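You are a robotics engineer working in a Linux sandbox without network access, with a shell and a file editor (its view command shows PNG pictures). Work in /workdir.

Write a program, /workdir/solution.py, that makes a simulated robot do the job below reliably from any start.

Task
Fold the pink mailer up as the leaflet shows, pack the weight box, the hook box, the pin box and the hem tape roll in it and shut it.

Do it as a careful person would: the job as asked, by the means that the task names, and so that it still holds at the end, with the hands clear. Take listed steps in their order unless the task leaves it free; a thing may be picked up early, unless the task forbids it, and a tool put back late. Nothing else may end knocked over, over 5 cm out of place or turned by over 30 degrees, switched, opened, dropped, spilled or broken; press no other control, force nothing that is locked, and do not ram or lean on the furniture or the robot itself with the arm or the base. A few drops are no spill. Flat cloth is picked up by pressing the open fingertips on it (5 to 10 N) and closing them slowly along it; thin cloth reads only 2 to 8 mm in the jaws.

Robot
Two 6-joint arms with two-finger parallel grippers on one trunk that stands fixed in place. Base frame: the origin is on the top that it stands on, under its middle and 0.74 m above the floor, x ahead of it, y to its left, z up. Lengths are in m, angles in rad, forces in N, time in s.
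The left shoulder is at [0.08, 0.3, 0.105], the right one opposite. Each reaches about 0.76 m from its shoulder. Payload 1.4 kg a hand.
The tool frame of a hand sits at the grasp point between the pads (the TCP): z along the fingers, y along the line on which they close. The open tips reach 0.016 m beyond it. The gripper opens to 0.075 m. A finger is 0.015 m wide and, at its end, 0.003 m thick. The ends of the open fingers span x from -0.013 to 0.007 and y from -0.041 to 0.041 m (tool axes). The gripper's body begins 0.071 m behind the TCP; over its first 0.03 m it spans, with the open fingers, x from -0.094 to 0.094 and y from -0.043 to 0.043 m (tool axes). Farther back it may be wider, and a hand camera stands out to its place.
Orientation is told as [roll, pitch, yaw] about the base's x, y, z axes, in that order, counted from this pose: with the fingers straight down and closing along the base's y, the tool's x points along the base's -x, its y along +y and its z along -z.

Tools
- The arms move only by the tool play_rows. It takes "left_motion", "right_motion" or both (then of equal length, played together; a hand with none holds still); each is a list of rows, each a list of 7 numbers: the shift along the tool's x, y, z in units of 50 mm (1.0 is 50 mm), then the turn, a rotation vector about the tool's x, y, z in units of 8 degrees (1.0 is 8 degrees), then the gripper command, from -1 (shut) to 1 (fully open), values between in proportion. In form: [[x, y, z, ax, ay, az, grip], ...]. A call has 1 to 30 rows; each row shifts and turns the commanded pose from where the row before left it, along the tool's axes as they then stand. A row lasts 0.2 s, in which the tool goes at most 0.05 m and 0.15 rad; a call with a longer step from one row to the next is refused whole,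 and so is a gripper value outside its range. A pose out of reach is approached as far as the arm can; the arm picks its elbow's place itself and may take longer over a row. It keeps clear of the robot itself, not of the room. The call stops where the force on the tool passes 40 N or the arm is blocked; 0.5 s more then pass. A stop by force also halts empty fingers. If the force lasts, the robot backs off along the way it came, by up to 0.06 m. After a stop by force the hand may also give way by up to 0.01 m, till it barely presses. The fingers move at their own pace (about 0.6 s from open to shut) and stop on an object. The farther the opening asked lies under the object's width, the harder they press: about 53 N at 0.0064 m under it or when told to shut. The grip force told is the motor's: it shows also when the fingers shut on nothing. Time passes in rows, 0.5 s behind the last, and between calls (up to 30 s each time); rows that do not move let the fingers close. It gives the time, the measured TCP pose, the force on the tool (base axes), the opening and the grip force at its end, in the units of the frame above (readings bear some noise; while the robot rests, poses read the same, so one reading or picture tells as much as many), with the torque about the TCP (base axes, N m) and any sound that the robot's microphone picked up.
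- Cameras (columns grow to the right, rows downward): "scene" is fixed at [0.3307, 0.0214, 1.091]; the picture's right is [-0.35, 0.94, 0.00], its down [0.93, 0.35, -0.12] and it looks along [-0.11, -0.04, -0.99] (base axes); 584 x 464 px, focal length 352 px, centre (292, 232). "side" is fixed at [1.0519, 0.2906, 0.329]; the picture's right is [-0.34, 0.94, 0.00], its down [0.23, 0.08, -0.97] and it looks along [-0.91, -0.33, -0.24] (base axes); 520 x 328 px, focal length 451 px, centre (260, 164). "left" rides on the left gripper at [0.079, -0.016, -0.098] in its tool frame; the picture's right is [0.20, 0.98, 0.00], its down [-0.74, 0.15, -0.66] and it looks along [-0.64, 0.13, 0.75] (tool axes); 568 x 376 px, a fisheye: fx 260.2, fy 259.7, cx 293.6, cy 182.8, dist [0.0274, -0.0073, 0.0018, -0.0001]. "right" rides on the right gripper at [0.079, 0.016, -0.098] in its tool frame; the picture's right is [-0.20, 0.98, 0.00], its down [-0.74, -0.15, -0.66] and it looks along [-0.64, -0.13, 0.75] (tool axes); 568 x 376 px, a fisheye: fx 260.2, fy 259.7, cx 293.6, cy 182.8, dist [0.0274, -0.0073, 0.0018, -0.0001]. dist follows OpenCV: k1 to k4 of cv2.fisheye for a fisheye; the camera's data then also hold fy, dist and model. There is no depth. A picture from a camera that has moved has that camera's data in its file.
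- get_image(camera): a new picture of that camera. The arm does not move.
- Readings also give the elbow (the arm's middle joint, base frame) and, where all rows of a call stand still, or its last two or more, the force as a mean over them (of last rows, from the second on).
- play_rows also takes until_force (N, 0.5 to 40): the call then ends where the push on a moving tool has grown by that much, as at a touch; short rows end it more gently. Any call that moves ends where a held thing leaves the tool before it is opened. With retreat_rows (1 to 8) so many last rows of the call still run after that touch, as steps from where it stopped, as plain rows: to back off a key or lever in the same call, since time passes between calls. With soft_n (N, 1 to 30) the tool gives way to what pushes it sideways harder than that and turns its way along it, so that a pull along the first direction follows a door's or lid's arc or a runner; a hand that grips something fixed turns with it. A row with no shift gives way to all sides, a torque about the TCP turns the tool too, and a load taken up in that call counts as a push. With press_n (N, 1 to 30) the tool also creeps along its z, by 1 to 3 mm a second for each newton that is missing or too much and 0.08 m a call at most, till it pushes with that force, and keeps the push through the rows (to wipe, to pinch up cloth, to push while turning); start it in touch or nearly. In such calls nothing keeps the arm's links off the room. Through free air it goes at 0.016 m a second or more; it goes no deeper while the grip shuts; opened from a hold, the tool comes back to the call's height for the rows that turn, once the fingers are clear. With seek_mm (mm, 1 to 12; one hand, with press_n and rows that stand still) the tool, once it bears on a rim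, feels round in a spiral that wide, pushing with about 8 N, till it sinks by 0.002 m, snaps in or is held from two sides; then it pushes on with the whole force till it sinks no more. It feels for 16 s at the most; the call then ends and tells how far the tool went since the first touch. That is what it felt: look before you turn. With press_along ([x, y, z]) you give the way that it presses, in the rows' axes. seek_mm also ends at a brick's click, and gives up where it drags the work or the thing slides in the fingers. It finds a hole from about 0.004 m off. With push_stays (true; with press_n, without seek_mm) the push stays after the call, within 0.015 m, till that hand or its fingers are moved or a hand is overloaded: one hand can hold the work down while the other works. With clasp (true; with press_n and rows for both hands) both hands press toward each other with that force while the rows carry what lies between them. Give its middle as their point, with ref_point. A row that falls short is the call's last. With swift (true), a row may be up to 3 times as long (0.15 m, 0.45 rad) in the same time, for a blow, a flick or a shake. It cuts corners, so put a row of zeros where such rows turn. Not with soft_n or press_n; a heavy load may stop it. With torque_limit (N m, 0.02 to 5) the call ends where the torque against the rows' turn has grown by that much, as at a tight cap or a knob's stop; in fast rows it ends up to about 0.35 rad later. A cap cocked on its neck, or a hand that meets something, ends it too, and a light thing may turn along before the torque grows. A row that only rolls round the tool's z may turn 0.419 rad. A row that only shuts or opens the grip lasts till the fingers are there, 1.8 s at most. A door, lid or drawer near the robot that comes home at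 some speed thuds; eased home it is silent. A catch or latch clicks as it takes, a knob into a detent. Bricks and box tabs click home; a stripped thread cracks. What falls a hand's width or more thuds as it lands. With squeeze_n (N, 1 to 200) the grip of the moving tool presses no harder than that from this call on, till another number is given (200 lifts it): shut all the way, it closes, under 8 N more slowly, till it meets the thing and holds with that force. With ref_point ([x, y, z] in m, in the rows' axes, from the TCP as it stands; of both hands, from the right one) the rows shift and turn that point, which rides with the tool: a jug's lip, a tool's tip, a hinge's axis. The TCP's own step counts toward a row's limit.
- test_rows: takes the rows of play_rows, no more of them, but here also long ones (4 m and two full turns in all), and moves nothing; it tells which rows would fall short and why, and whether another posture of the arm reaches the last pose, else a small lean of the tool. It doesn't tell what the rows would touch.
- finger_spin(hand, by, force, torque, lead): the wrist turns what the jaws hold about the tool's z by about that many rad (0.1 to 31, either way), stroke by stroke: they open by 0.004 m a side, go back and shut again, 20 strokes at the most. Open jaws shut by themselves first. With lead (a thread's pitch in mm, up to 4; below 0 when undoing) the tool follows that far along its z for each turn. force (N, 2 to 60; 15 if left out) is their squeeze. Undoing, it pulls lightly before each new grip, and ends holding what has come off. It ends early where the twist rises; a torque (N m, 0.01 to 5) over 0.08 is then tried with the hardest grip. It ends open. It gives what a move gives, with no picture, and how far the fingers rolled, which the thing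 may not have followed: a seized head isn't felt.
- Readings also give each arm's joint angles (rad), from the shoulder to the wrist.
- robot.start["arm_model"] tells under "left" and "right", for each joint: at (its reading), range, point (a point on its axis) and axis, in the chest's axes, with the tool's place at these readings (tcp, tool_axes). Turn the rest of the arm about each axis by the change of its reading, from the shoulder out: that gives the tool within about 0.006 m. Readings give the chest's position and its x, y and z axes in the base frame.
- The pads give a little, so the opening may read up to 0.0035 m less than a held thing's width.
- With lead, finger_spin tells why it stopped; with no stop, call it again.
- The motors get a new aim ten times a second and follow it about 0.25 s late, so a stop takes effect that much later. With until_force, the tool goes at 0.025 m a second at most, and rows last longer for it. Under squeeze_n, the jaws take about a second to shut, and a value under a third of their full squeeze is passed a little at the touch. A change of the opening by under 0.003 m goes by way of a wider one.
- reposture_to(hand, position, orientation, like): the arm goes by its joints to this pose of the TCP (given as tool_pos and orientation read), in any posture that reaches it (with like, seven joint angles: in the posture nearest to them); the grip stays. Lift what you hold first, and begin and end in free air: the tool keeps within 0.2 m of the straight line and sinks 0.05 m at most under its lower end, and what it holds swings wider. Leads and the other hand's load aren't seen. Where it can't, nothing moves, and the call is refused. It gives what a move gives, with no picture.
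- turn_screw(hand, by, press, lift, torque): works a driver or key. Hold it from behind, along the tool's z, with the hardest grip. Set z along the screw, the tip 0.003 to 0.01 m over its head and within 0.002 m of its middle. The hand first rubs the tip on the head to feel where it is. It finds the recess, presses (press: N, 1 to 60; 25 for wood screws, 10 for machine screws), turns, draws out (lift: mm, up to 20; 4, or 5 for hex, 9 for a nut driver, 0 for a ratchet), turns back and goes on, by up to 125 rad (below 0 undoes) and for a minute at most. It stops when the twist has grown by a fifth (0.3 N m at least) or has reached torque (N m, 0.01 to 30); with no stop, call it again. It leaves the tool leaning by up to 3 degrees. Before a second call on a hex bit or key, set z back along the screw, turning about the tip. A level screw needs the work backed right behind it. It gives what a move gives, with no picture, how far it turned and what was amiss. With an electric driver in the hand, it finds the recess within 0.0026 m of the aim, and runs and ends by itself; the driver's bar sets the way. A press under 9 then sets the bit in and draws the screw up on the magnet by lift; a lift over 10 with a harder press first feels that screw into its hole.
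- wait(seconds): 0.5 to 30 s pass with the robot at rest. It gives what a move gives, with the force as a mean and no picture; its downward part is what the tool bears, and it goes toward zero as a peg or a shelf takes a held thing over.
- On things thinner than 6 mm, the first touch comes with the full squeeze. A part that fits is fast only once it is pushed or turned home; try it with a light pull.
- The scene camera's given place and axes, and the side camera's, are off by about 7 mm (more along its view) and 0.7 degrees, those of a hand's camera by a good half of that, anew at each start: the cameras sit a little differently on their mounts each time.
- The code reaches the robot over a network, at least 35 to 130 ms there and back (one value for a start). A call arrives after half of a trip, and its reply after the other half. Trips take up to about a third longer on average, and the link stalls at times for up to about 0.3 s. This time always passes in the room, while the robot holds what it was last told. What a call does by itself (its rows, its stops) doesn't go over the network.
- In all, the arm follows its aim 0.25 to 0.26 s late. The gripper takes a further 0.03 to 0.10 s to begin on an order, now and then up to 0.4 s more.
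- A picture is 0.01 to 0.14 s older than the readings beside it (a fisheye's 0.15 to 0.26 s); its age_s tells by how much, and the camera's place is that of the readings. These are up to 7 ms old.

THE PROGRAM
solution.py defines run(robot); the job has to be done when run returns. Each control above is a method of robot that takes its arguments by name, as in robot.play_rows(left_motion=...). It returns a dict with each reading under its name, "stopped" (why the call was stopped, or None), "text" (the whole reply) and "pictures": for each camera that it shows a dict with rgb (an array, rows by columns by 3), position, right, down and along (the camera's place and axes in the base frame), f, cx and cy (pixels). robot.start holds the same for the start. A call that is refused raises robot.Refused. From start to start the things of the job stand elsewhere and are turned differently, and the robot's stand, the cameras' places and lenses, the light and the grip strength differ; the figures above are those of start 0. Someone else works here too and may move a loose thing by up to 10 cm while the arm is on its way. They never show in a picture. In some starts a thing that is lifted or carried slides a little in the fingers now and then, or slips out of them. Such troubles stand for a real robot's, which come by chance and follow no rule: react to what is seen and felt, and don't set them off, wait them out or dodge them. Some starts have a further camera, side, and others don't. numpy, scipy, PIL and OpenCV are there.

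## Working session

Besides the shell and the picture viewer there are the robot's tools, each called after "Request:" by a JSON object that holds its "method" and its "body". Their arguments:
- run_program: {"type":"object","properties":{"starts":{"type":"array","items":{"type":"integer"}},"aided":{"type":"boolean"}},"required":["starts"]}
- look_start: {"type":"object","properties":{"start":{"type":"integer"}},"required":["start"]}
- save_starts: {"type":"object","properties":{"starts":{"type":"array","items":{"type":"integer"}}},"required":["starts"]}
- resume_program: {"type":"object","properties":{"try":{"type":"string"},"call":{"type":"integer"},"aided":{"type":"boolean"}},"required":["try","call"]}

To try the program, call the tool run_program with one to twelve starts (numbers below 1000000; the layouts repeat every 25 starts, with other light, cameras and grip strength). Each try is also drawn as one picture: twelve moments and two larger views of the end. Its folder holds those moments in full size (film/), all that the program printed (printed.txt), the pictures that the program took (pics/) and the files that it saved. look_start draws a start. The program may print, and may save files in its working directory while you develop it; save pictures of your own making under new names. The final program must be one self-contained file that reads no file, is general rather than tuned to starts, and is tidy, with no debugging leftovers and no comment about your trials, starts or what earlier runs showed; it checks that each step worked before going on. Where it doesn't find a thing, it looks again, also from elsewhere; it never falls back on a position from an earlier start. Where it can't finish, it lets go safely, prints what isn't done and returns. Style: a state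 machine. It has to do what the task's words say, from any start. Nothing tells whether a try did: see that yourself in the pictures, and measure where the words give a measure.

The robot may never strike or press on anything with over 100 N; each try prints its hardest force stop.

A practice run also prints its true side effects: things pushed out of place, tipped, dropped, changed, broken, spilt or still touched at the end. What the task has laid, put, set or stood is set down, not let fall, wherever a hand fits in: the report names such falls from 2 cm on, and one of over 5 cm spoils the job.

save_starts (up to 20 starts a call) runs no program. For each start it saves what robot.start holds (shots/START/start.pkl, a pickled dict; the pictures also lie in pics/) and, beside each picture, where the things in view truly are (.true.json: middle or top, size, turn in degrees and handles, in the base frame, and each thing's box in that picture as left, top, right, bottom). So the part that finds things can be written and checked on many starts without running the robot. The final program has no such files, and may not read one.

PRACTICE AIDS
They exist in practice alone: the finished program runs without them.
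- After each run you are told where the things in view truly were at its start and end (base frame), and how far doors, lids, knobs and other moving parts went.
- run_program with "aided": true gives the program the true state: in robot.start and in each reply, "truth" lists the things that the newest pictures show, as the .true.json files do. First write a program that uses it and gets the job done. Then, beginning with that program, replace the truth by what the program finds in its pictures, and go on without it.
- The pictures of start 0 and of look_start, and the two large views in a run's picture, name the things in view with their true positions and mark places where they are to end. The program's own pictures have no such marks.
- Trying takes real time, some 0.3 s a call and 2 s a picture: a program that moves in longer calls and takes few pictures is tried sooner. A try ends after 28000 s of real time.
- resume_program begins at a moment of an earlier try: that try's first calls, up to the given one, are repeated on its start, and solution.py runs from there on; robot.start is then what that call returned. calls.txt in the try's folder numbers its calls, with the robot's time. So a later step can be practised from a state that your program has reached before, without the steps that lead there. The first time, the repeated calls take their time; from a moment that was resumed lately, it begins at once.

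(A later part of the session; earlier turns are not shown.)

```bash
cd /workdir/src; cat c_mailer.py e_plan.py f_job.py
```

```text
# ---------------------------------------------------------------- the mailer
# Its frame: the origin under the floor's middle, x along the front wall, y toward the lid.

CARD = 3.0
HALF_LENGTH, HALF_WIDTH = 98.0, 64.0
EAR_HINGE, WING_HINGE = 95.0, 87.0
TOP_HINGE, INNER_HINGE, FLAP_END = 163.5, 170.5, 233.0
LID_HINGE, TUCK_HINGE = 129.3, 254.0
END = {'left': -1, 'right': 1}


class Panel:
    """A piece of card: its outline on the flat blank and the crease that carries it."""

    def __init__(self, outline, parent=None, hinge=(0, 0), outward=(1, 0)):
        self.outline = np.column_stack([np.array(outline, float), np.full(len(outline), CARD / 2)])
        self.rim = np.vstack([np.linspace(a, b, int(np.linalg.norm(b - a) / 30) + 1, endpoint=False)
                              for a, b in zip(self.outline, np.roll(self.outline, -1, 0))])
        self.parent = parent
        self.hinge = vec(*hinge, CARD / 2)
        self.outward = vec(*outward, 0)
        self.axis = np.cross(self.outward, EZ)
        self.low, self.high = self.outline.min(0) - EZ * CARD / 2, self.outline.max(0) + EZ * CARD / 2


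def rectangle(x0, x1, y0, y1):
    return [(x0, y0), (x1, y0), (x1, y1), (x0, y1)]


def symmetric(half):
    return half + [(-x, y) for x, y in reversed(half)]


def cut_blank():
    panels = {
        'floor': Panel(rectangle(-HALF_LENGTH, HALF_LENGTH, -HALF_WIDTH, HALF_WIDTH)),
        'front wall': Panel(symmetric([(EAR_HINGE, -HALF_WIDTH), (EAR_HINGE, -128.5), (10.5, -128.5), (8.5, -122),
                                       (3.5, -118.5)]), 'floor', (0, -HALF_WIDTH), (0, -1)),
        'back wall': Panel(rectangle(-EAR_HINGE, EAR_HINGE, HALF_WIDTH, LID_HINGE),
                           'floor', (0, HALF_WIDTH), (0, 1)),
        'lid': Panel(rectangle(-WING_HINGE, WING_HINGE, LID_HINGE, TUCK_HINGE),
                     'back wall', (0, LID_HINGE), (0, 1)),
        'tuck flap': Panel(symmetric([(80, TUCK_HINGE), (80, 288), (77, 300), (69, 309), (57, 312)]),
                           'lid', (0, TUCK_HINGE), (0, 1)),
    }
    ear = [(EAR_HINGE, 67.5), (152, 67.5), (152, 111), (128, 126), (EAR_HINGE, 127)]
    wing = [(WING_HINGE, 131), (97, 135), (107, 142), (118, 154), (137, 186), (137, 228), (WING_HINGE, 247)]
    for side, s in END.items():
        def add(name, outline, parent, hinge):
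            panels[f'{side} {name}'] = Panel([(s * x, y) for x, y in outline], parent, (s * hinge, 0), (s, 0))
        add('front ear', [(x, -y) for x, y in ear], 'front wall', EAR_HINGE)
        add('back ear', ear, 'back wall', EAR_HINGE)
        add('outer wall', rectangle(HALF_LENGTH, TOP_HINGE, -66, 66), 'floor', HALF_LENGTH)
        add('wall top', rectangle(TOP_HINGE, INNER_HINGE, -62, 62), f'{side} outer wall', TOP_HINGE)
        add('inner wall', rectangle(INNER_HINGE, FLAP_END, -61.5, 61.5), f'{side} wall top', INNER_HINGE)
        add('lid wing', wing, 'lid', WING_HINGE)
    return panels


PANELS = cut_blank()
CREASES = list(PANELS)[1:]


def spring_back(peak):
    """The angle at which a crease comes to rest after a fold as far as `peak`."""
    return 0.55 * max(0.0, peak - 12)


def crease_torque(name, angle):
    """What it takes (N mm) to fold a crease this far for the first time."""
    panel = PANELS[name]
    pinched = 50 * max(0, angle - 134) if name in ('front wall', 'back wall') else 0
    return 1.3 * np.ptp(panel.outline @ panel.axis) * np.radians(angle - spring_back(angle)) + pinched


class Mailer:
    """Where the mailer lies and how far (degrees) each crease is folded."""

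    def __init__(self, frame, angles=None):
        self.frame = frame
        self.angles = {**dict.fromkeys(CREASES, 0.0), **(angles or {})}

    @staticmethod
    def of(values):
        return Mailer(Frame.flat(*values[:3]), dict(zip(CREASES, values[3:])))

    @property
    def values(self):
        return np.r_[self.frame.p[:2], self.frame.yaw, [self.angles[name] for name in CREASES]]

    def folded(self, angles):
        return Mailer(self.frame, {**self.angles, **angles})

    def panel_frames(self):
        """For each panel, the placement that takes its flat outline to where it is."""
        frames = {'floor': self.frame}
        for name in CREASES:
            panel = PANELS[name]
            R = about(panel.axis, self.angles[name])
            frames[name] = frames[panel.parent] @ Frame(R, panel.hinge - R @ panel.hinge)
        return frames

    def moved(self, frame):
        return Mailer(frame, self.angles)

    def balance(self):
        """The card's centre of mass."""
        frames = self.panel_frames()
        return np.average([frames[name]((panel.low + panel.high) / 2) for name, panel in PANELS.items()], 0,
                          [np.prod(panel.high - panel.low) for panel in PANELS.values()])

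    def rim_points(self):
        return np.vstack([frame(PANELS[name].rim) for name, frame in self.panel_frames().items()])

    def blocks(self, without=()):
        return [(frame, PANELS[name].low, PANELS[name].high)
                for name, frame in self.panel_frames().items() if name not in without]

    def halo(self, names, margin):
        frames = self.panel_frames()
        return [(frames[name], PANELS[name].low - margin, PANELS[name].high + margin) for name in names]


def block_gaps(balls, radii, blocks):
    """The least gap between balls and blocks (placement, low corner, high corner); below zero where they overlap."""
    points = np.ascontiguousarray(balls.reshape(-1, 3).T, np.float32)
    gaps = np.full(points.shape[1], np.inf, np.float32)
    for frame, low, high in blocks:
        middle, half = (high + low) / 2 + frame.p @ frame.R, (high - low) / 2
        beyond = np.abs(np.float32(frame.R.T) @ points - np.float32(middle)[:, None]) - np.float32(half)[:, None]
        gaps = np.minimum(gaps, np.sqrt((np.maximum(beyond, 0) ** 2).sum(0)) + np.minimum(beyond.max(0), 0))
    return (gaps.reshape(balls.shape[:-1]) - radii).min(-1)


# ---------------------------------------------------------------- choosing postures

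ANY_AXES = np.array([lean(heading, tilt, camera)
                     for tilt, count in ((0, 1), (12, 6), (24, 12), (36, 16), (48, 20), (60, 24))
                     for heading in np.arange(count) * 360 / count for camera in range(0, 360, 24)])


def shortfall(values, wanted, scale):
    return (np.maximum(0, wanted - values) / scale) ** 2


def cramped(gaps, wanted):
    return shortfall(gaps, wanted, 5) + shortfall(gaps, 15, 0.7)


def at_tip(R, point):
    """The tool pose that has the middle between the fingertips at a point."""
    return Frame(R, point - R @ TIP)


def reachable(side, R, tip):
    """The pose with the fingertips at a point, leaning as far as the joints' limits make it."""
    for _ in range(12):
        pose = tool_frame(side, np.clip(joints_of(side, at_tip(R, tip)), LOW + 0.05, HIGH - 0.05))
        R = pose.R
    return pose


def backed(side, pose, distance):
    """The pose drawn back along the fingers, or more steeply upward where the robot is in the way."""
    poses = [reachable(side, pose.R, pose(TIP) + unit(EZ * steep - pose.R[:, 2]) * distance) for steep in (0, 1, 8)]
    gaps = robot_gaps(arm_balls(side, [joints_of(side, pose) for pose in poses], FULL_GAP / 2))
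    return poses[np.minimum(gaps, 25).argmax()]


def cheapest_chain(states, costs, weights):
    """One state from each stage, so that the states' costs and the steps between them are least."""
    total, back, last = None, [], None
    for stage, cost in zip(states, costs):
        keep = np.argsort(cost)[:min(450, np.isfinite(cost).sum())]
        if not len(keep):
            raise Trouble('a place is out of reach')
        here = stage[keep] * weights
        if last is None:
            total, came = cost[keep], None
        else:
            strides = ((last[:, None] - here) ** 2).sum(-1)
            steps = total[:, None] + strides + strides ** 2 / 5
            total, came = steps.min(0) + cost[keep], steps.argmin(0)
        back.append((keep, came))
        last = here
    index, chain = total.argmin(), []
    for keep, came in reversed(back):
        chain.append(keep[index])
        index = index if came is None else came[index]
    return chain[::-1], total.min()


class Stage:
    """Hand poses, in the mailer's frame, any of which would do at one moment of a stroke."""

    def __init__(self, side, axes, tips, blocks, gap=0.0, push=(0, 0, 0), bias=0.0, most=220):
        self.side, self.blocks, self.gap, self.push = side, blocks, gap, np.array(push, float)
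        places = tips - axes @ TIP
        balls = hand_balls(side, gap) @ axes.transpose(0, 2, 1) + places[:, None]
        cost = bias + shortfall(block_gaps(balls, (RADII + MARGINS)[:HAND_COUNT], blocks), 0, 2)
        self.axes, self.places, self.cost, self.most = axes, places, cost, most

    def pose(self, index):
        return Frame(self.axes[index], self.places[index])

    def rate(self, rig, frame, room_blocks, others=None):
        """Joints for each pose with the mailer at a place, and how cramped each posture is, as it is and as it is asked for."""
        side = self.side
        q, room = solve_joints(side, frame.R @ self.axes, frame(self.places))
        rough = np.where(room > 0, self.cost + shortfall(room, 0.3, 0.12) + shortfall(room, 0.09, 0.008), np.inf)
        keep = np.argsort(rough)[:min(self.most, (rough < rough.min() + 60).sum())]
        cost = np.full(len(q), np.inf)
        if len(keep):
            balls = arm_balls(side, q[keep], self.gap)
            gaps = np.minimum(block_gaps(balls[:, MOVING], (RADII + MARGINS)[MOVING], room_blocks),
                              block_gaps(frame.local(balls[:, BEHIND_HAND]), (RADII + MARGINS)[BEHIND_HAND], self.blocks))
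            asked = arm_balls(side, straining(side, q[keep], frame.R @ self.push) - rig.bias[side], self.gap)
            robot = np.min([robot_gaps(balls), robot_gaps(asked, others), block_gaps(asked[:, MOVING], RADII[MOVING], FEET) + 3], 0)
            cost[keep] = rough[keep] + shortfall(gaps, 0, 2.5) + cramped(robot, 35)
        return q, cost


def pointing(side, point, blocks, push=(0, 0, 0)):
    """The shut fingertips at a point, any way round that spares the wrist."""
    strain = (np.linalg.norm(np.cross(ANY_AXES @ HAND, push), axis=1) / 900) ** 2
    return Stage(side, ANY_AXES, point, blocks, 0.0, push, strain)


def pressing(side, point, blocks, push):
    """The shut fingertips bearing down on a point."""
    axes = ANY_AXES[ANY_AXES[:, 2, 2] < -cosd(30)]
    return Stage(side, axes, point + EZ * 3, blocks, 0.0, push, (np.linalg.norm(np.cross(axes @ HAND, EZ), axis=1) / 70) ** 2)


class Stroke:
    """The least cramped way through some stages, with the mailer at a place; `alike` takes the same choice in each."""

    def __init__(self, rig, stages, frame, room_blocks, others=None, alike=False, steadiness=1.0):
        self.side = stages[0].side
        self.bias = rig.bias[self.side]
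        states, costs = zip(*(stage.rate(rig, frame, room_blocks, others) for stage in stages))
        if alike:
            self.chain, self.cost = [sum(costs).argmin()] * len(stages), sum(costs).min()
            if self.cost == np.inf:
                raise Trouble('a place is out of reach')
        else:
            self.chain, self.cost = cheapest_chain(states, costs, steadiness * vec(3, 3, 3, 3, 3, 2.2))
        self.aims = [Aim(frame @ stage.pose(k), stage.gap, STEADY, frame.R @ stage.push) for stage, k in zip(stages, self.chain)]
        self.joints = np.array([q[k] for q, k in zip(states, self.chain)])
        self.note = ' '.join(str(round(c[k])) for c, k in zip(costs, self.chain)) + ' ' + ' | '.join(d for d,_ in __import__('itertools').groupby(describe(a.pose.R) for a in self.aims))  #DEV

    def balls(self, part=slice(None)):
        """The arm at each stage, and where it is sent in order to get there and to push."""
        return np.vstack([arm_balls(self.side, [q, straining(self.side, q, aim.push) - self.bias], [aim.gap] * 2)
                          for q, aim in list(zip(self.joints, self.aims))[part]])


# ---------------------------------------------------------------- the folds, in the mailer's frame

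BALANCE = vec(0, 50, 0)
FRICTION = 0.6
PIN = 7.0
WINGS = ('left lid wing', 'right lid wing')

# Rolling in a side flap. Each stage gives the box's roll, the angles of the flap's three creases and the leading
# finger's place on the inner wall (along, depth).
LIFTING = [(10, -4, 0, 0, 92, 30), (10, -4, 0, 0, 90, -22), (10, -4, 0, 0, 50, -21), (0, 12, 5, 5, 48, -9)]
RAISING = [(0, 35, 9, 8, 46, -3), (0, 62, 7, 6, 45, -2), (0, 86, 6, 5, 45, -2)]
ROLLING = [(0, 90, 35, 9, 45, -2), (0, 90, 70, 10, 45, -2), (0, 90, 97, 28, 45, -2), (0, 90, 98, 50, 50, -2),
           (0, 90, 98, 58, 57, -2)]
FLAP_MISHAPS = [(90, 72, 107), (50, 52, 61), (60, 55, 10), (8, 60, 6), (0, 0, 0)]


def flap_parts(end):
    return [f'{end} {part}' for part in ('outer wall', 'wall top', 'inner wall')]


def end_parts(end):
    return flap_parts(end) + [f'{end} front ear', f'{end} back ear']


class Grip:
    """A pinch on a standing panel: the hand's pose in the mailer's frame once the creases are at the angles."""

    def __init__(self, panel, angles, pose):
        self.panel, self.angles, self.pose = panel, angles, pose
        self.wide = 62.0 if 'tuck' in panel else 40.0

    def found(self, mailer):
        """The hand's pose for taking hold of the panel as it stands; a wall or flap turns to the fingers by itself."""
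        wanted = Mailer(Frame(), self.angles).panel_frames()[self.panel]
        pose = mailer.panel_frames()[self.panel] @ wanted.inverse() @ self.pose
        return pose if 'ear' in self.panel else Frame(mailer.frame.R @ self.pose.R, pose.p)


def front_grips(angle):
    """Grips on the front wall; a positive tilt leans the hand toward the nearer end."""
    hinge = Frame(about(EX, 90 - angle), (0, -HALF_WIDTH, 0))
    return [Grip('front wall', {'front wall': angle}, hinge @ at_tip(lean(180 * (x > 0), tilt, camera), vec(x, 0, 36)))
            for x in (-50, 50) for tilt in (-30, -15, 0, 15, 30) for camera in (0, 180)]


def ear_grips(end):
    ear = f'{end} back ear'
    return [Grip(ear, {'back wall': 91, ear: 90}, at_tip(lean(90, tilt, -90), vec(END[end] * EAR_HINGE, 20, 26)))
            for tilt in (15, 25, 35)]


def end_grips(end):
    wall = f'{end} outer wall'
    return [Grip(wall, {wall: 90}, at_tip(lean(90, tilt, camera), vec(END[end] * 94.5, y, 32)))
            for y in (-25, 0, 25) for tilt in (-15, 0, 15, 30) for camera in (-90, 90)]


FRONT_GRIPS = front_grips(86)
STEEP_GRIPS = front_grips(102)
EAR_GRIPS = {end: ear_grips(end) for end in SIDES}
END_GRIPS = {end: end_grips(end) for end in SIDES}


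def hand_stage(side, poses, blocks, gap, push=(0, 0, 0)):
    return Stage(side, np.array([pose.R for pose in poses]), np.array([pose(TIP) for pose in poses]), blocks, gap, push)


def held_panels(grip):
    return end_parts(grip.panel.split()[0]) if 'outer' in grip.panel else [grip.panel] + ['lid'] * ('tuck' in grip.panel)


def gripping(side, grips, shape):
    """The grips as one stage."""
    return hand_stage(side, [grip.pose for grip in grips], shape.folded(grips[0].angles).blocks(held_panels(grips[0])), 20.0)


def finding(side, grips, shape, push=(0, 0, 0)):
    """The grips on the panel as it stands, as one stage."""
    return hand_stage(side, [grip.found(shape) for grip in grips], shape.blocks(held_panels(grips[0])), 20.0, push)


def riding(side, shape, panel, point, force=None, blocks=()):
    """The fingertips at a place on the flat blank, carried along by a panel; force is added to what the crease needs."""
    part, frame = PANELS[panel], shape.panel_frames()[panel]
    if force is not None:
        force += crease_torque(panel, shape.angles[panel]) / ((point - part.hinge) @ part.outward)
    return pointing(side, frame(point), shape.blocks() + list(blocks), frame.R[:, 2] * (force or 0))


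def wall_stages(shape, wall):
    """Stages that get under a wall, push it over and down, and let it spring back; and what the holder keeps clear of.

    The way in under the back wall is at the lid's far corner, and from there down behind the rising lid.
    """
    back = wall == 'back wall'

    def raised(angles):
        return shape.folded(angles) if angles[wall] > shape.angles[wall] - 10 else shape

    def bent(angle):
        """The lid bends back where it meets the holding hand."""
        return shape.folded({wall: angle, 'lid': -1.25 * max(0, angle - 103) * back})

    def behind(angle, depth, pushing=True):
        force = back * np.interp(angle, (60, 100, 130), (1, 2, 7)) if pushing else None
        return riding('right', bent(angle), wall, vec(48, 113 * PANELS[wall].outward[1], depth), force)

    if back:
        path = [(0, 0, 112, 285, 25), (0, 0, 106, 280, -20), (0, 0, 74, 254, -22), (18, 12, 72, 246, -12),
                (34, 18, 68, 215, -12), (48, 12, 60, 170, -12)]
        entry = [riding('right', raised({wall: angle, 'lid': lid}), 'lid', vec(*point)) for angle, lid, *point in path]
    else:
        path = [(0, 48, -150, 25), (0, 48, -146, -20), (0, 48, -121, -24), (30, 48, -114, -14)]
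        entry = [riding('right', raised({wall: angle}), wall, vec(*point)) for angle, *point in path]
    stops = [(65, -5), (90, -5), (115, -3), (133, -3), (138, -4)] + [(144, -4), (149, -4)] * (not back)
    over = [behind(*stop) for stop in stops]
    away = [behind(*stop, False) for stop in ((stops[-1][0] - 15, -9), (105, -9), (80, -35))]
    if back:
        leaning = [block for angle in (55, 75) for block in shape.folded({wall: angle, 'lid': -22}).blocks()]
        away[1:] = [behind(90, -16, False), pointing('right', vec(150, 112, 30), leaning)]
    clear = bent(110).blocks() + bent(stops[-1][0]).blocks(('lid', 'tuck flap') + WINGS)
    return entry + over + away, pressing('left', vec(45, -13, CARD) if back else vec(35, 22, CARD), clear, -EZ * 10)


def ear_stages(shape, ear):
    """Stages that lead the fingertips down behind an ear and round its crease, low enough not to tip its wall."""
    x, y = PANELS[ear].outward[0], PANELS[PANELS[ear].parent].outward[1]
    side, start, peak = ear.split()[0], shape.angles[ear], 153 if 'front' in ear else 165
    if 'front' in ear and start < 25:
        start = min(start, -36)
    wings = [block for tipped in (-8, 5, 18)
             for block in shape.folded({'back wall': min(95, shape.angles['back wall'] + tipped)}).halo(WINGS, 10)]

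    def behind(angle, depth, height, force=None):
        point = vec(x * 136, y * (HALF_WIDTH + height), depth)
        return riding(side, shape.folded({ear: angle}), ear, point, force, wings)

    entry = shape.panel_frames()[ear](vec(x * 136, y * (HALF_WIDTH + 25), -22))
    if start < 0:
        along = vec(x * (EAR_HINGE + 40 * cosd(start)), y * (HALF_WIDTH + 25), 57 * sind(start) - 24)
        entry = shape.panel_frames()[PANELS[ear].parent](along)
    first = max(start + 15, 0)
    angles = np.linspace(first, peak, int((peak - first) / 22) + 2)
    pushes = [behind(angle, -5, np.interp(angle, (70, 120), (15, 32)), 0) for angle in angles]
    return ([pointing(side, entry, shape.blocks() + wings + shape.halo([ear], 8))] + pushes
            + [behind(peak - 20, -7, 50), behind(peak - 40, -7, 80)])


def rolled(end, roll):
    """The mailer's frame with one end raised, the other end's crease staying on the table."""
    pivot, R = vec(-END[end] * HALF_LENGTH, 0, 0), about(EY, -END[end] * roll)
    return Frame(R, pivot - R @ pivot)


def flap_stops(shape, side):
    """The stages that a side flap has yet to go through."""
    outer, top, inner = (shape.angles[part] for part in flap_parts(side))
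    if max(outer, top + inner - 20) < 22:
        return LIFTING + RAISING + ROLLING
    outer, curl = (90, min(top + inner, 80)) if outer > 75 else (outer, min(top + inner, 120))
    now = min(curl, 55), max(curl - 55, 0)
    ahead = [(0, max(wall, outer), *max((top, inner), now, key=sum), along, depth) for _, wall, top, inner, along, depth in RAISING + ROLLING]
    return [(0, outer, *now, 45, -26)] + list(dict.fromkeys(ahead))


def flap_stages(shape, side, stops):
    """One finger stands a side flap up and rolls it in; once it curls, the other finger keeps the outer wall upright."""
    (outer, _, inner), end, stages = flap_parts(side), END[side], []
    ways = [(y, sway, camera) for y in (-12, 0, 12) for sway in (-36, -24, -12, 0, 12, 24, 36) for camera in (-90, 90)]
    ys, sways, _ = np.array(ways).T
    for roll, wall, top, curl, along, depth in stops:
        state = shape.moved(rolled(side, roll)).folded(dict(zip(flap_parts(side), (wall, top, curl))))
        frames = state.panel_frames()
        leading = frames[inner](vec(end * (INNER_HINGE + along), 0, depth))
        push = frames[inner].R[:, 2] * np.interp(wall + top, (0, 90, 125), (0, 1.3, 2.8)) * (depth > -10)
        tilt, gap = np.interp(wall + top, (92, 125), (55, 40)), np.interp(wall, (35, 62, 86), (0, 20, 60))
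        if top + curl > 60:
            height = np.interp(wall + top + curl, (160, 215, 246), (50, 42, 16))
            span = leading - frames[outer](vec(end * (HALF_LENGTH + height), 0, min(-2, depth / 2)))
            tilt, gap = np.degrees(np.arctan2(span[2], -end * span[0])), np.linalg.norm(span) - 4
            push = push + frames[outer].R[:, 2] * 1.5 * (depth > -10) - EZ * np.interp(top + curl, (80, 125), (0, 2.5))
        axes = np.array([lean(90 + 90 * end, min(tilt, 60), camera) @ about(EY, sway) for _, sway, camera in ways])
        tips = leading + vec(end * cosd(tilt), 0, -sind(tilt)) * (gap / 2 + 2) + axes[:, :, 2] * 3 + ys[:, None] * EY
        blocks = state.blocks(end_parts(side)) + state.halo(WINGS + ('lid',), 15)
        stages.append(Stage(side, axes, tips, blocks, min(gap, FULL_GAP), push, (sways / 35) ** 2 + ((ys - 12) / 8) ** 2))
    return stages


# ---------------------------------------------------------------- packing

OVER = Frame(p=EZ * 78)


def placing_stages(side, notion, place, blocks):
    """The notion's grips with it held over a place, and standing there."""
    return [hand_stage(side, [raised @ place @ grip for grip in notion.grips()], blocks, notion.width) for raised in (OVER, Frame())]


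def carrying_stages(side, start, goal, load, gap, blocks):
    """Stages from one hand pose to another that keep a load (points in the tool's frame) low and clear of things."""
    outward, heights = np.mgrid[-160:161:20, 45:215:14].reshape(2, -1)
    stages = []
    for q in np.linspace(joints_of(side, start), joints_of(side, goal), int(np.linalg.norm(goal.p - start.p) / 28) + 3)[1:-1]:
        pose = tool_frame(side, q)
        tips = pose(TIP) * [1, 1, 0] + np.outer(outward, vec(np.cos(q[0]), np.sin(q[0]), 0)) + np.outer(heights, EZ)
        gaps = block_gaps(tips[:, None] + (load - TIP) @ pose.R.T, 0, blocks)
        stages.append(Stage(side, np.array([pose.R] * len(tips)), tips, blocks, gap, bias=shortfall(gaps, 16, 2) + (heights / 70) ** 2))
    first, last = (hand_stage(side, [pose], [], gap) for pose in (start, goal))
    return [first] + stages + [last]


def sweep_stages(side, shape):
    """The open fingers go down in front of the first two boxes and push them to the back."""
    return [hand_stage(side, [at_tip(lean(90, tilt, -90), vec(0, y, z)) for tilt in (6, 12, 18, 24, 30)], shape.blocks(), 70)
            for y, z in ((-42, 90), (-40, 13), (11, 13), (-5, 13), (-25, 90))]


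# ---------------------------------------------------------------- shutting, in the mailer's frame

def tuck_pinches(side, slants, places):
    """Hand poses on the flat blank that pinch the tuck flap, coming from its free edge or slanting in from the side."""
    flat = [np.column_stack([np.cross(closing, -EY), closing, -EY]) for closing in (EZ, -EZ)]
    return [at_tip(about(EZ, -END[side] * slant) @ R, vec(END[side] * x, TUCK_HINGE + y, CARD / 2))
            for slant in slants for R in flat for x, y in places]


def tuck_grips(side):
    upright = {'back wall': 89, 'lid': 0, 'tuck flap': 0}
    frame = Mailer(Frame(), upright).panel_frames()['tuck flap']
    return [Grip('tuck flap', upright, frame @ pose) for pose in tuck_pinches(side, (15, 30, 45, 60), [(-25, 18), (0, 18)])]


TUCK_GRIPS = {side: tuck_grips(side) for side in SIDES}


def wing_angles(first, peak=146):
    return np.linspace(first + 10, peak, max(1, int((peak - first) / 22) + 1))


def wing_stages(shape, side):
    """Stages that lead the fingertips round a lid wing's crease from behind, and let it spring back."""
    wing = f'{side} lid wing'

    def behind(angle, depth, force=None):
        return riding(side, shape.folded({wing: angle}), wing,
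                      vec(END[side] * np.interp(angle, (10, 35, 100), (124, 129, 123)), 203, depth), force)

    first = shape.angles[wing]
    pushes = [behind(angle, -4, 0) for angle in wing_angles(first)]
    return [behind(first, -26)] + pushes + [behind(126, -8), behind(105, -9), behind(80, -30)]


CREASED = {'lid': 7, 'tuck flap': 50}
TUCK_STOPS = [(-5, 0), (-10, 25), (-14, 50), (-14, 75), (-14, 100), (8, 78), (26, 60), (42, 48), (16, 52)]


def tuck_stages(shape, side):
    """The lid's and the tuck flap's angles while a pinch creases the flap, then draws the lid and its wings down."""
    pinches, stages = tuck_pinches(side, (15, 30, 45, 60, 75), [(x, 26) for x in (0, 25, 50)]), []
    for lid, tuck in TUCK_STOPS:
        state = shape.folded({'lid': lid, 'tuck flap': tuck})
        frame = state.panel_frames()['tuck flap']
        stages.append(hand_stage(side, [frame @ pinch for pinch in pinches], state.blocks(['tuck flap']), 3.0, -EZ * 2))
    return stages + [hand_stage(side, [frame @ Frame(p=EY * 46) @ pinch for pinch in pinches], state.blocks(['tuck flap']), 36.0)]


# Shutting with one open hand: the front finger bears the tuck flap down and bends it in, the rear finger joins in to
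# lower the lid and then presses it home alone. Each stage gives the lid's and the flap's angle, and then either the
# hand's tilt and gap or how far the rear finger stays off the lid.
LOWERING = [(30, 66, 0, 62), (43, 74, 0, 62)]
TUCKING = [(47, 92, 9), (51, 107, 6), (55, 115, 0), (64, 114, -1), (72, 112, -1)]
HOMING = [(75, 102, 17, 50), (79, 98, 6, 60), (85, 93, 3, 64), (92, 89, 0, 64)]


def shut_stages(shape, side):
    ways, stages = [(sway, camera) for sway in (-36, -24, -12, 0, 12, 24, 36) for camera in (0, 180)], []
    first = shape.angles['lid'], shape.angles['tuck flap'] + 3, 0, 62
    for row in [first] + [row for row in LOWERING if row[0] > first[0] + 8] + TUCKING + HOMING:
        lid, tuck, *hand = row
        state = shape.folded({'lid': lid, 'tuck flap': tuck})
        frames = state.panel_frames()
        front = frames['tuck flap'](vec(0, TUCK_HINGE + 37, 1))
        rear = frames['lid'](vec(0, TUCK_HINGE - 37, -hand[0] if row in TUCKING else 1))
        if row in TUCKING:
            hand = np.degrees(np.arctan2(*(rear - front)[:0:-1])), np.linalg.norm(rear - front)
        tilt, gap = hand
        half = vec(0, cosd(tilt), sind(tilt)) * gap / 2
        tips = rear - half if row in HOMING else front + half
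        if row in HOMING:
            push = -EZ * np.interp(lid, (76, 92), (2, 7))
        else:
            push = frames['tuck flap'].R[:, 2] * 0.065 * np.clip(tuck - 52, 0, 50) - EZ * (lid > 52)
        axes = np.array([lean(90, tilt, camera) @ about(EY, sway) for sway, camera in ways])
        blocks = state.blocks(('lid', 'tuck flap', 'front wall') + WINGS)
        stages.append(Stage(side, axes, tips, blocks, gap, push, np.array([(sway / 24) ** 2 for sway, _ in ways])))
    return stages


def backstop_stages(shape, side):
    """Stages that set the fingertips behind the back wall."""
    blocks = [block for lid in (36, 72) for block in shape.folded({'lid': lid}).moved(Frame(p=-EY * 7)).blocks()]
    return [pointing(side, vec(0, HALF_WIDTH + away, 48), blocks, -EY * force) for away, force in ((26, 0), (-1, 4))]
```

```bash
cd /workdir/src; cat f_job.py
```

```text
# ---------------------------------------------------------------- the folds, in the mailer's frame

BALANCE = vec(0, 50, 0)
FRICTION = 0.6
PIN = 7.0
WINGS = ('left lid wing', 'right lid wing')

# Rolling in a side flap. Each stage gives the box's roll, the angles of the flap's three creases and the leading
# finger's place on the inner wall (along, depth).
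LIFTING = [(10, -4, 0, 0, 92, 30), (10, -4, 0, 0, 90, -22), (10, -4, 0, 0, 50, -21), (0, 12, 5, 5, 48, -9)]
RAISING = [(0, 35, 9, 8, 46, -3), (0, 62, 7, 6, 45, -2), (0, 86, 6, 5, 45, -2)]
ROLLING = [(0, 90, 35, 9, 45, -2), (0, 90, 70, 10, 45, -2), (0, 90, 97, 28, 45, -2), (0, 90, 98, 50, 50, -2),
           (0, 90, 98, 58, 57, -2)]
FLAP_MISHAPS = [(90, 72, 107), (50, 52, 61), (60, 55, 10), (8, 60, 6), (0, 0, 0)]


def flap_parts(end):
    return [f'{end} {part}' for part in ('outer wall', 'wall top', 'inner wall')]


def end_parts(end):
    return flap_parts(end) + [f'{end} front ear', f'{end} back ear']


class Grip:
    """A pinch on a standing panel: the hand's pose in the mailer's frame once the creases are at the angles."""

    def __init__(self, panel, angles, pose):
        self.panel, self.angles, self.pose = panel, angles, pose
        self.wide = 62.0 if 'tuck' in panel else 40.0

    def found(self, mailer):
        """The hand's pose for taking hold of the panel as it stands; a wall or flap turns to the fingers by itself."""
        wanted = Mailer(Frame(), self.angles).panel_frames()[self.panel]
        pose = mailer.panel_frames()[self.panel] @ wanted.inverse() @ self.pose
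        return pose if 'ear' in self.panel else Frame(mailer.frame.R @ self.pose.R, pose.p)


def front_grips(angle):
    """Grips on the front wall; a positive tilt leans the hand toward the nearer end."""
    hinge = Frame(about(EX, 90 - angle), (0, -HALF_WIDTH, 0))
    return [Grip('front wall', {'front wall': angle}, hinge @ at_tip(lean(180 * (x > 0), tilt, camera), vec(x, 0, 36)))
            for x in (-50, 50) for tilt in (-30, -15, 0, 15, 30) for camera in (0, 180)]


def ear_grips(end):
    ear = f'{end} back ear'
    return [Grip(ear, {'back wall': 91, ear: 90}, at_tip(lean(90, tilt, -90), vec(END[end] * EAR_HINGE, 20, 26)))
            for tilt in (15, 25, 35)]


def end_grips(end):
    wall = f'{end} outer wall'
    return [Grip(wall, {wall: 90}, at_tip(lean(90, tilt, camera), vec(END[end] * 94.5, y, 32)))
            for y in (-25, 0, 25) for tilt in (-15, 0, 15, 30) for camera in (-90, 90)]


FRONT_GRIPS = front_grips(86)
STEEP_GRIPS = front_grips(102)
EAR_GRIPS = {end: ear_grips(end) for end in SIDES}
END_GRIPS = {end: end_grips(end) for end in SIDES}


def hand_stage(side, poses, blocks, gap, push=(0, 0, 0)):
    return Stage(side, np.array([pose.R for pose in poses]), np.array([pose(TIP) for pose in poses]), blocks, gap, push)


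def held_panels(grip):
    return end_parts(grip.panel.split()[0]) if 'outer' in grip.panel else [grip.panel] + ['lid'] * ('tuck' in grip.panel)


def gripping(side, grips, shape):
    """The grips as one stage."""
    return hand_stage(side, [grip.pose for grip in grips], shape.folded(grips[0].angles).blocks(held_panels(grips[0])), 20.0)


def finding(side, grips, shape, push=(0, 0, 0)):
    """The grips on the panel as it stands, as one stage."""
    return hand_stage(side, [grip.found(shape) for grip in grips], shape.blocks(held_panels(grips[0])), 20.0, push)


def riding(side, shape, panel, point, force=None, blocks=()):
    """The fingertips at a place on the flat blank, carried along by a panel; force is added to what the crease needs."""
    part, frame = PANELS[panel], shape.panel_frames()[panel]
    if force is not None:
        force += crease_torque(panel, shape.angles[panel]) / ((point - part.hinge) @ part.outward)
    return pointing(side, frame(point), shape.blocks() + list(blocks), frame.R[:, 2] * (force or 0))


def wall_stages(shape, wall):
    """Stages that get under a wall, push it over and down, and let it spring back; and what the holder keeps clear of.

    The way in under the back wall is at the lid's far corner, and from there down behind the rising lid.
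    """
    back = wall == 'back wall'

    def raised(angles):
        return shape.folded(angles) if angles[wall] > shape.angles[wall] - 10 else shape

    def bent(angle):
        """The lid bends back where it meets the holding hand."""
        return shape.folded({wall: angle, 'lid': -1.25 * max(0, angle - 103) * back})

    def behind(angle, depth, pushing=True):
        force = back * np.interp(angle, (60, 100, 130), (1, 2, 7)) if pushing else None
        return riding('right', bent(angle), wall, vec(48, 113 * PANELS[wall].outward[1], depth), force)

    if back:
        path = [(0, 0, 112, 285, 25), (0, 0, 106, 280, -20), (0, 0, 74, 254, -22), (18, 12, 72, 246, -12),
                (34, 18, 68, 215, -12), (48, 12, 60, 170, -12)]
        entry = [riding('right', raised({wall: angle, 'lid': lid}), 'lid', vec(*point)) for angle, lid, *point in path]
    else:
        path = [(0, 48, -150, 25), (0, 48, -146, -20), (0, 48, -121, -24), (30, 48, -114, -14)]
        entry = [riding('right', raised({wall: angle}), wall, vec(*point)) for angle, *point in path]
    stops = [(65, -5), (90, -5), (115, -3), (133, -3), (138, -4)] + [(144, -4), (149, -4)] * (not back)
    over = [behind(*stop) for stop in stops]
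    away = [behind(*stop, False) for stop in ((stops[-1][0] - 15, -9), (105, -9), (80, -35))]
    if back:
        leaning = [block for angle in (55, 75) for block in shape.folded({wall: angle, 'lid': -22}).blocks()]
        away[1:] = [behind(90, -16, False), pointing('right', vec(150, 112, 30), leaning)]
    clear = bent(110).blocks() + bent(stops[-1][0]).blocks(('lid', 'tuck flap') + WINGS)
    return entry + over + away, pressing('left', vec(45, -13, CARD) if back else vec(35, 22, CARD), clear, -EZ * 10)


def ear_stages(shape, ear):
    """Stages that lead the fingertips down behind an ear and round its crease, low enough not to tip its wall."""
    x, y = PANELS[ear].outward[0], PANELS[PANELS[ear].parent].outward[1]
    side, start, peak = ear.split()[0], shape.angles[ear], 153 if 'front' in ear else 165
    if 'front' in ear and start < 25:
        start = min(start, -36)
    wings = [block for tipped in (-8, 5, 18)
             for block in shape.folded({'back wall': min(95, shape.angles['back wall'] + tipped)}).halo(WINGS, 10)]

    def behind(angle, depth, height, force=None):
        point = vec(x * 136, y * (HALF_WIDTH + height), depth)
        return riding(side, shape.folded({ear: angle}), ear, point, force, wings)

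    entry = shape.panel_frames()[ear](vec(x * 136, y * (HALF_WIDTH + 25), -22))
    if start < 0:
        along = vec(x * (EAR_HINGE + 40 * cosd(start)), y * (HALF_WIDTH + 25), 57 * sind(start) - 24)
        entry = shape.panel_frames()[PANELS[ear].parent](along)
    first = max(start + 15, 0)
    angles = np.linspace(first, peak, int((peak - first) / 22) + 2)
    pushes = [behind(angle, -5, np.interp(angle, (70, 120), (15, 32)), 0) for angle in angles]
    return ([pointing(side, entry, shape.blocks() + wings + shape.halo([ear], 8))] + pushes
            + [behind(peak - 20, -7, 50), behind(peak - 40, -7, 80)])


def rolled(end, roll):
    """The mailer's frame with one end raised, the other end's crease staying on the table."""
    pivot, R = vec(-END[end] * HALF_LENGTH, 0, 0), about(EY, -END[end] * roll)
    return Frame(R, pivot - R @ pivot)


def flap_stops(shape, side):
    """The stages that a side flap has yet to go through."""
    outer, top, inner = (shape.angles[part] for part in flap_parts(side))
    if max(outer, top + inner - 20) < 22:
        return LIFTING + RAISING + ROLLING
    outer, curl = (90, min(top + inner, 80)) if outer > 75 else (outer, min(top + inner, 120))
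    now = min(curl, 55), max(curl - 55, 0)
    ahead = [(0, max(wall, outer), *max((top, inner), now, key=sum), along, depth) for _, wall, top, inner, along, depth in RAISING + ROLLING]
    return [(0, outer, *now, 45, -26)] + list(dict.fromkeys(ahead))


def flap_stages(shape, side, stops):
    """One finger stands a side flap up and rolls it in; once it curls, the other finger keeps the outer wall upright."""
    (outer, _, inner), end, stages = flap_parts(side), END[side], []
    ways = [(y, sway, camera) for y in (-12, 0, 12) for sway in (-36, -24, -12, 0, 12, 24, 36) for camera in (-90, 90)]
    ys, sways, _ = np.array(ways).T
    for roll, wall, top, curl, along, depth in stops:
        state = shape.moved(rolled(side, roll)).folded(dict(zip(flap_parts(side), (wall, top, curl))))
        frames = state.panel_frames()
        leading = frames[inner](vec(end * (INNER_HINGE + along), 0, depth))
        push = frames[inner].R[:, 2] * np.interp(wall + top, (0, 90, 125), (0, 1.3, 2.8)) * (depth > -10)
        tilt, gap = np.interp(wall + top, (92, 125), (55, 40)), np.interp(wall, (35, 62, 86), (0, 20, 60))
        if top + curl > 60:
            height = np.interp(wall + top + curl, (160, 215, 246), (50, 42, 16))
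            span = leading - frames[outer](vec(end * (HALF_LENGTH + height), 0, min(-2, depth / 2)))
            tilt, gap = np.degrees(np.arctan2(span[2], -end * span[0])), np.linalg.norm(span) - 4
            push = push + frames[outer].R[:, 2] * 1.5 * (depth > -10) - EZ * np.interp(top + curl, (80, 125), (0, 2.5))
        axes = np.array([lean(90 + 90 * end, min(tilt, 60), camera) @ about(EY, sway) for _, sway, camera in ways])
        tips = leading + vec(end * cosd(tilt), 0, -sind(tilt)) * (gap / 2 + 2) + axes[:, :, 2] * 3 + ys[:, None] * EY
        blocks = state.blocks(end_parts(side)) + state.halo(WINGS + ('lid',), 15)
        stages.append(Stage(side, axes, tips, blocks, min(gap, FULL_GAP), push, (sways / 35) ** 2 + ((ys - 12) / 8) ** 2))
    return stages


# ---------------------------------------------------------------- packing

OVER = Frame(p=EZ * 78)


def placing_stages(side, notion, place, blocks):
    """The notion's grips with it held over a place, and standing there."""
    return [hand_stage(side, [raised @ place @ grip for grip in notion.grips()], blocks, notion.width) for raised in (OVER, Frame())]


def carrying_stages(side, start, goal, load, gap, blocks):
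    """Stages from one hand pose to another that keep a load (points in the tool's frame) low and clear of things."""
    outward, heights = np.mgrid[-160:161:20, 45:215:14].reshape(2, -1)
    stages = []
    for q in np.linspace(joints_of(side, start), joints_of(side, goal), int(np.linalg.norm(goal.p - start.p) / 28) + 3)[1:-1]:
        pose = tool_frame(side, q)
        tips = pose(TIP) * [1, 1, 0] + np.outer(outward, vec(np.cos(q[0]), np.sin(q[0]), 0)) + np.outer(heights, EZ)
        gaps = block_gaps(tips[:, None] + (load - TIP) @ pose.R.T, 0, blocks)
        stages.append(Stage(side, np.array([pose.R] * len(tips)), tips, blocks, gap, bias=shortfall(gaps, 16, 2) + (heights / 70) ** 2))
    first, last = (hand_stage(side, [pose], [], gap) for pose in (start, goal))
    return [first] + stages + [last]


def sweep_stages(side, shape):
    """The open fingers go down in front of the first two boxes and push them to the back."""
    return [hand_stage(side, [at_tip(lean(90, tilt, -90), vec(0, y, z)) for tilt in (6, 12, 18, 24, 30)], shape.blocks(), 70)
            for y, z in ((-42, 90), (-40, 13), (11, 13), (-5, 13), (-25, 90))]


# ---------------------------------------------------------------- shutting, in the mailer's frame

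def tuck_pinches(side, slants, places):
    """Hand poses on the flat blank that pinch the tuck flap, coming from its free edge or slanting in from the side."""
    flat = [np.column_stack([np.cross(closing, -EY), closing, -EY]) for closing in (EZ, -EZ)]
    return [at_tip(about(EZ, -END[side] * slant) @ R, vec(END[side] * x, TUCK_HINGE + y, CARD / 2))
            for slant in slants for R in flat for x, y in places]


def tuck_grips(side):
    upright = {'back wall': 89, 'lid': 0, 'tuck flap': 0}
    frame = Mailer(Frame(), upright).panel_frames()['tuck flap']
    return [Grip('tuck flap', upright, frame @ pose) for pose in tuck_pinches(side, (15, 30, 45, 60), [(-25, 18), (0, 18)])]


TUCK_GRIPS = {side: tuck_grips(side) for side in SIDES}


def wing_angles(first, peak=146):
    return np.linspace(first + 10, peak, max(1, int((peak - first) / 22) + 1))


def wing_stages(shape, side):
    """Stages that lead the fingertips round a lid wing's crease from behind, and let it spring back."""
    wing = f'{side} lid wing'

    def behind(angle, depth, force=None):
        return riding(side, shape.folded({wing: angle}), wing,
                      vec(END[side] * np.interp(angle, (10, 35, 100), (124, 129, 123)), 203, depth), force)

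    first = shape.angles[wing]
    pushes = [behind(angle, -4, 0) for angle in wing_angles(first)]
    return [behind(first, -26)] + pushes + [behind(126, -8), behind(105, -9), behind(80, -30)]


CREASED = {'lid': 7, 'tuck flap': 50}
TUCK_STOPS = [(-5, 0), (-10, 25), (-14, 50), (-14, 75), (-14, 100), (8, 78), (26, 60), (42, 48), (16, 52)]


def tuck_stages(shape, side):
    """The lid's and the tuck flap's angles while a pinch creases the flap, then draws the lid and its wings down."""
    pinches, stages = tuck_pinches(side, (15, 30, 45, 60, 75), [(x, 26) for x in (0, 25, 50)]), []
    for lid, tuck in TUCK_STOPS:
        state = shape.folded({'lid': lid, 'tuck flap': tuck})
        frame = state.panel_frames()['tuck flap']
        stages.append(hand_stage(side, [frame @ pinch for pinch in pinches], state.blocks(['tuck flap']), 3.0, -EZ * 2))
    return stages + [hand_stage(side, [frame @ Frame(p=EY * 46) @ pinch for pinch in pinches], state.blocks(['tuck flap']), 36.0)]


# Shutting with one open hand: the front finger bears the tuck flap down and bends it in, the rear finger joins in to
# lower the lid and then presses it home alone. Each stage gives the lid's and the flap's angle, and then either the
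# hand's tilt and gap or how far the rear finger stays off the lid.
LOWERING = [(30, 66, 0, 62), (43, 74, 0, 62)]
TUCKING = [(47, 92, 9), (51, 107, 6), (55, 115, 0), (64, 114, -1), (72, 112, -1)]
HOMING = [(75, 102, 17, 50), (79, 98, 6, 60), (85, 93, 3, 64), (92, 89, 0, 64)]


def shut_stages(shape, side):
    ways, stages = [(sway, camera) for sway in (-36, -24, -12, 0, 12, 24, 36) for camera in (0, 180)], []
    first = shape.angles['lid'], shape.angles['tuck flap'] + 3, 0, 62
    for row in [first] + [row for row in LOWERING if row[0] > first[0] + 8] + TUCKING + HOMING:
        lid, tuck, *hand = row
        state = shape.folded({'lid': lid, 'tuck flap': tuck})
        frames = state.panel_frames()
        front = frames['tuck flap'](vec(0, TUCK_HINGE + 37, 1))
        rear = frames['lid'](vec(0, TUCK_HINGE - 37, -hand[0] if row in TUCKING else 1))
        if row in TUCKING:
            hand = np.degrees(np.arctan2(*(rear - front)[:0:-1])), np.linalg.norm(rear - front)
        tilt, gap = hand
        half = vec(0, cosd(tilt), sind(tilt)) * gap / 2
        tips = rear - half if row in HOMING else front + half
        if row in HOMING:
            push = -EZ * np.interp(lid, (76, 92), (2, 7))
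        else:
            push = frames['tuck flap'].R[:, 2] * 0.065 * np.clip(tuck - 52, 0, 50) - EZ * (lid > 52)
        axes = np.array([lean(90, tilt, camera) @ about(EY, sway) for sway, camera in ways])
        blocks = state.blocks(('lid', 'tuck flap', 'front wall') + WINGS)
        stages.append(Stage(side, axes, tips, blocks, gap, push, np.array([(sway / 24) ** 2 for sway, _ in ways])))
    return stages


def backstop_stages(shape, side):
    """Stages that set the fingertips behind the back wall."""
    blocks = [block for lid in (36, 72) for block in shape.folded({'lid': lid}).moved(Frame(p=-EY * 7)).blocks()]
    return [pointing(side, vec(0, HALF_WIDTH + away, 48), blocks, -EY * force) for away, force in ((26, 0), (-1, 4))]
```

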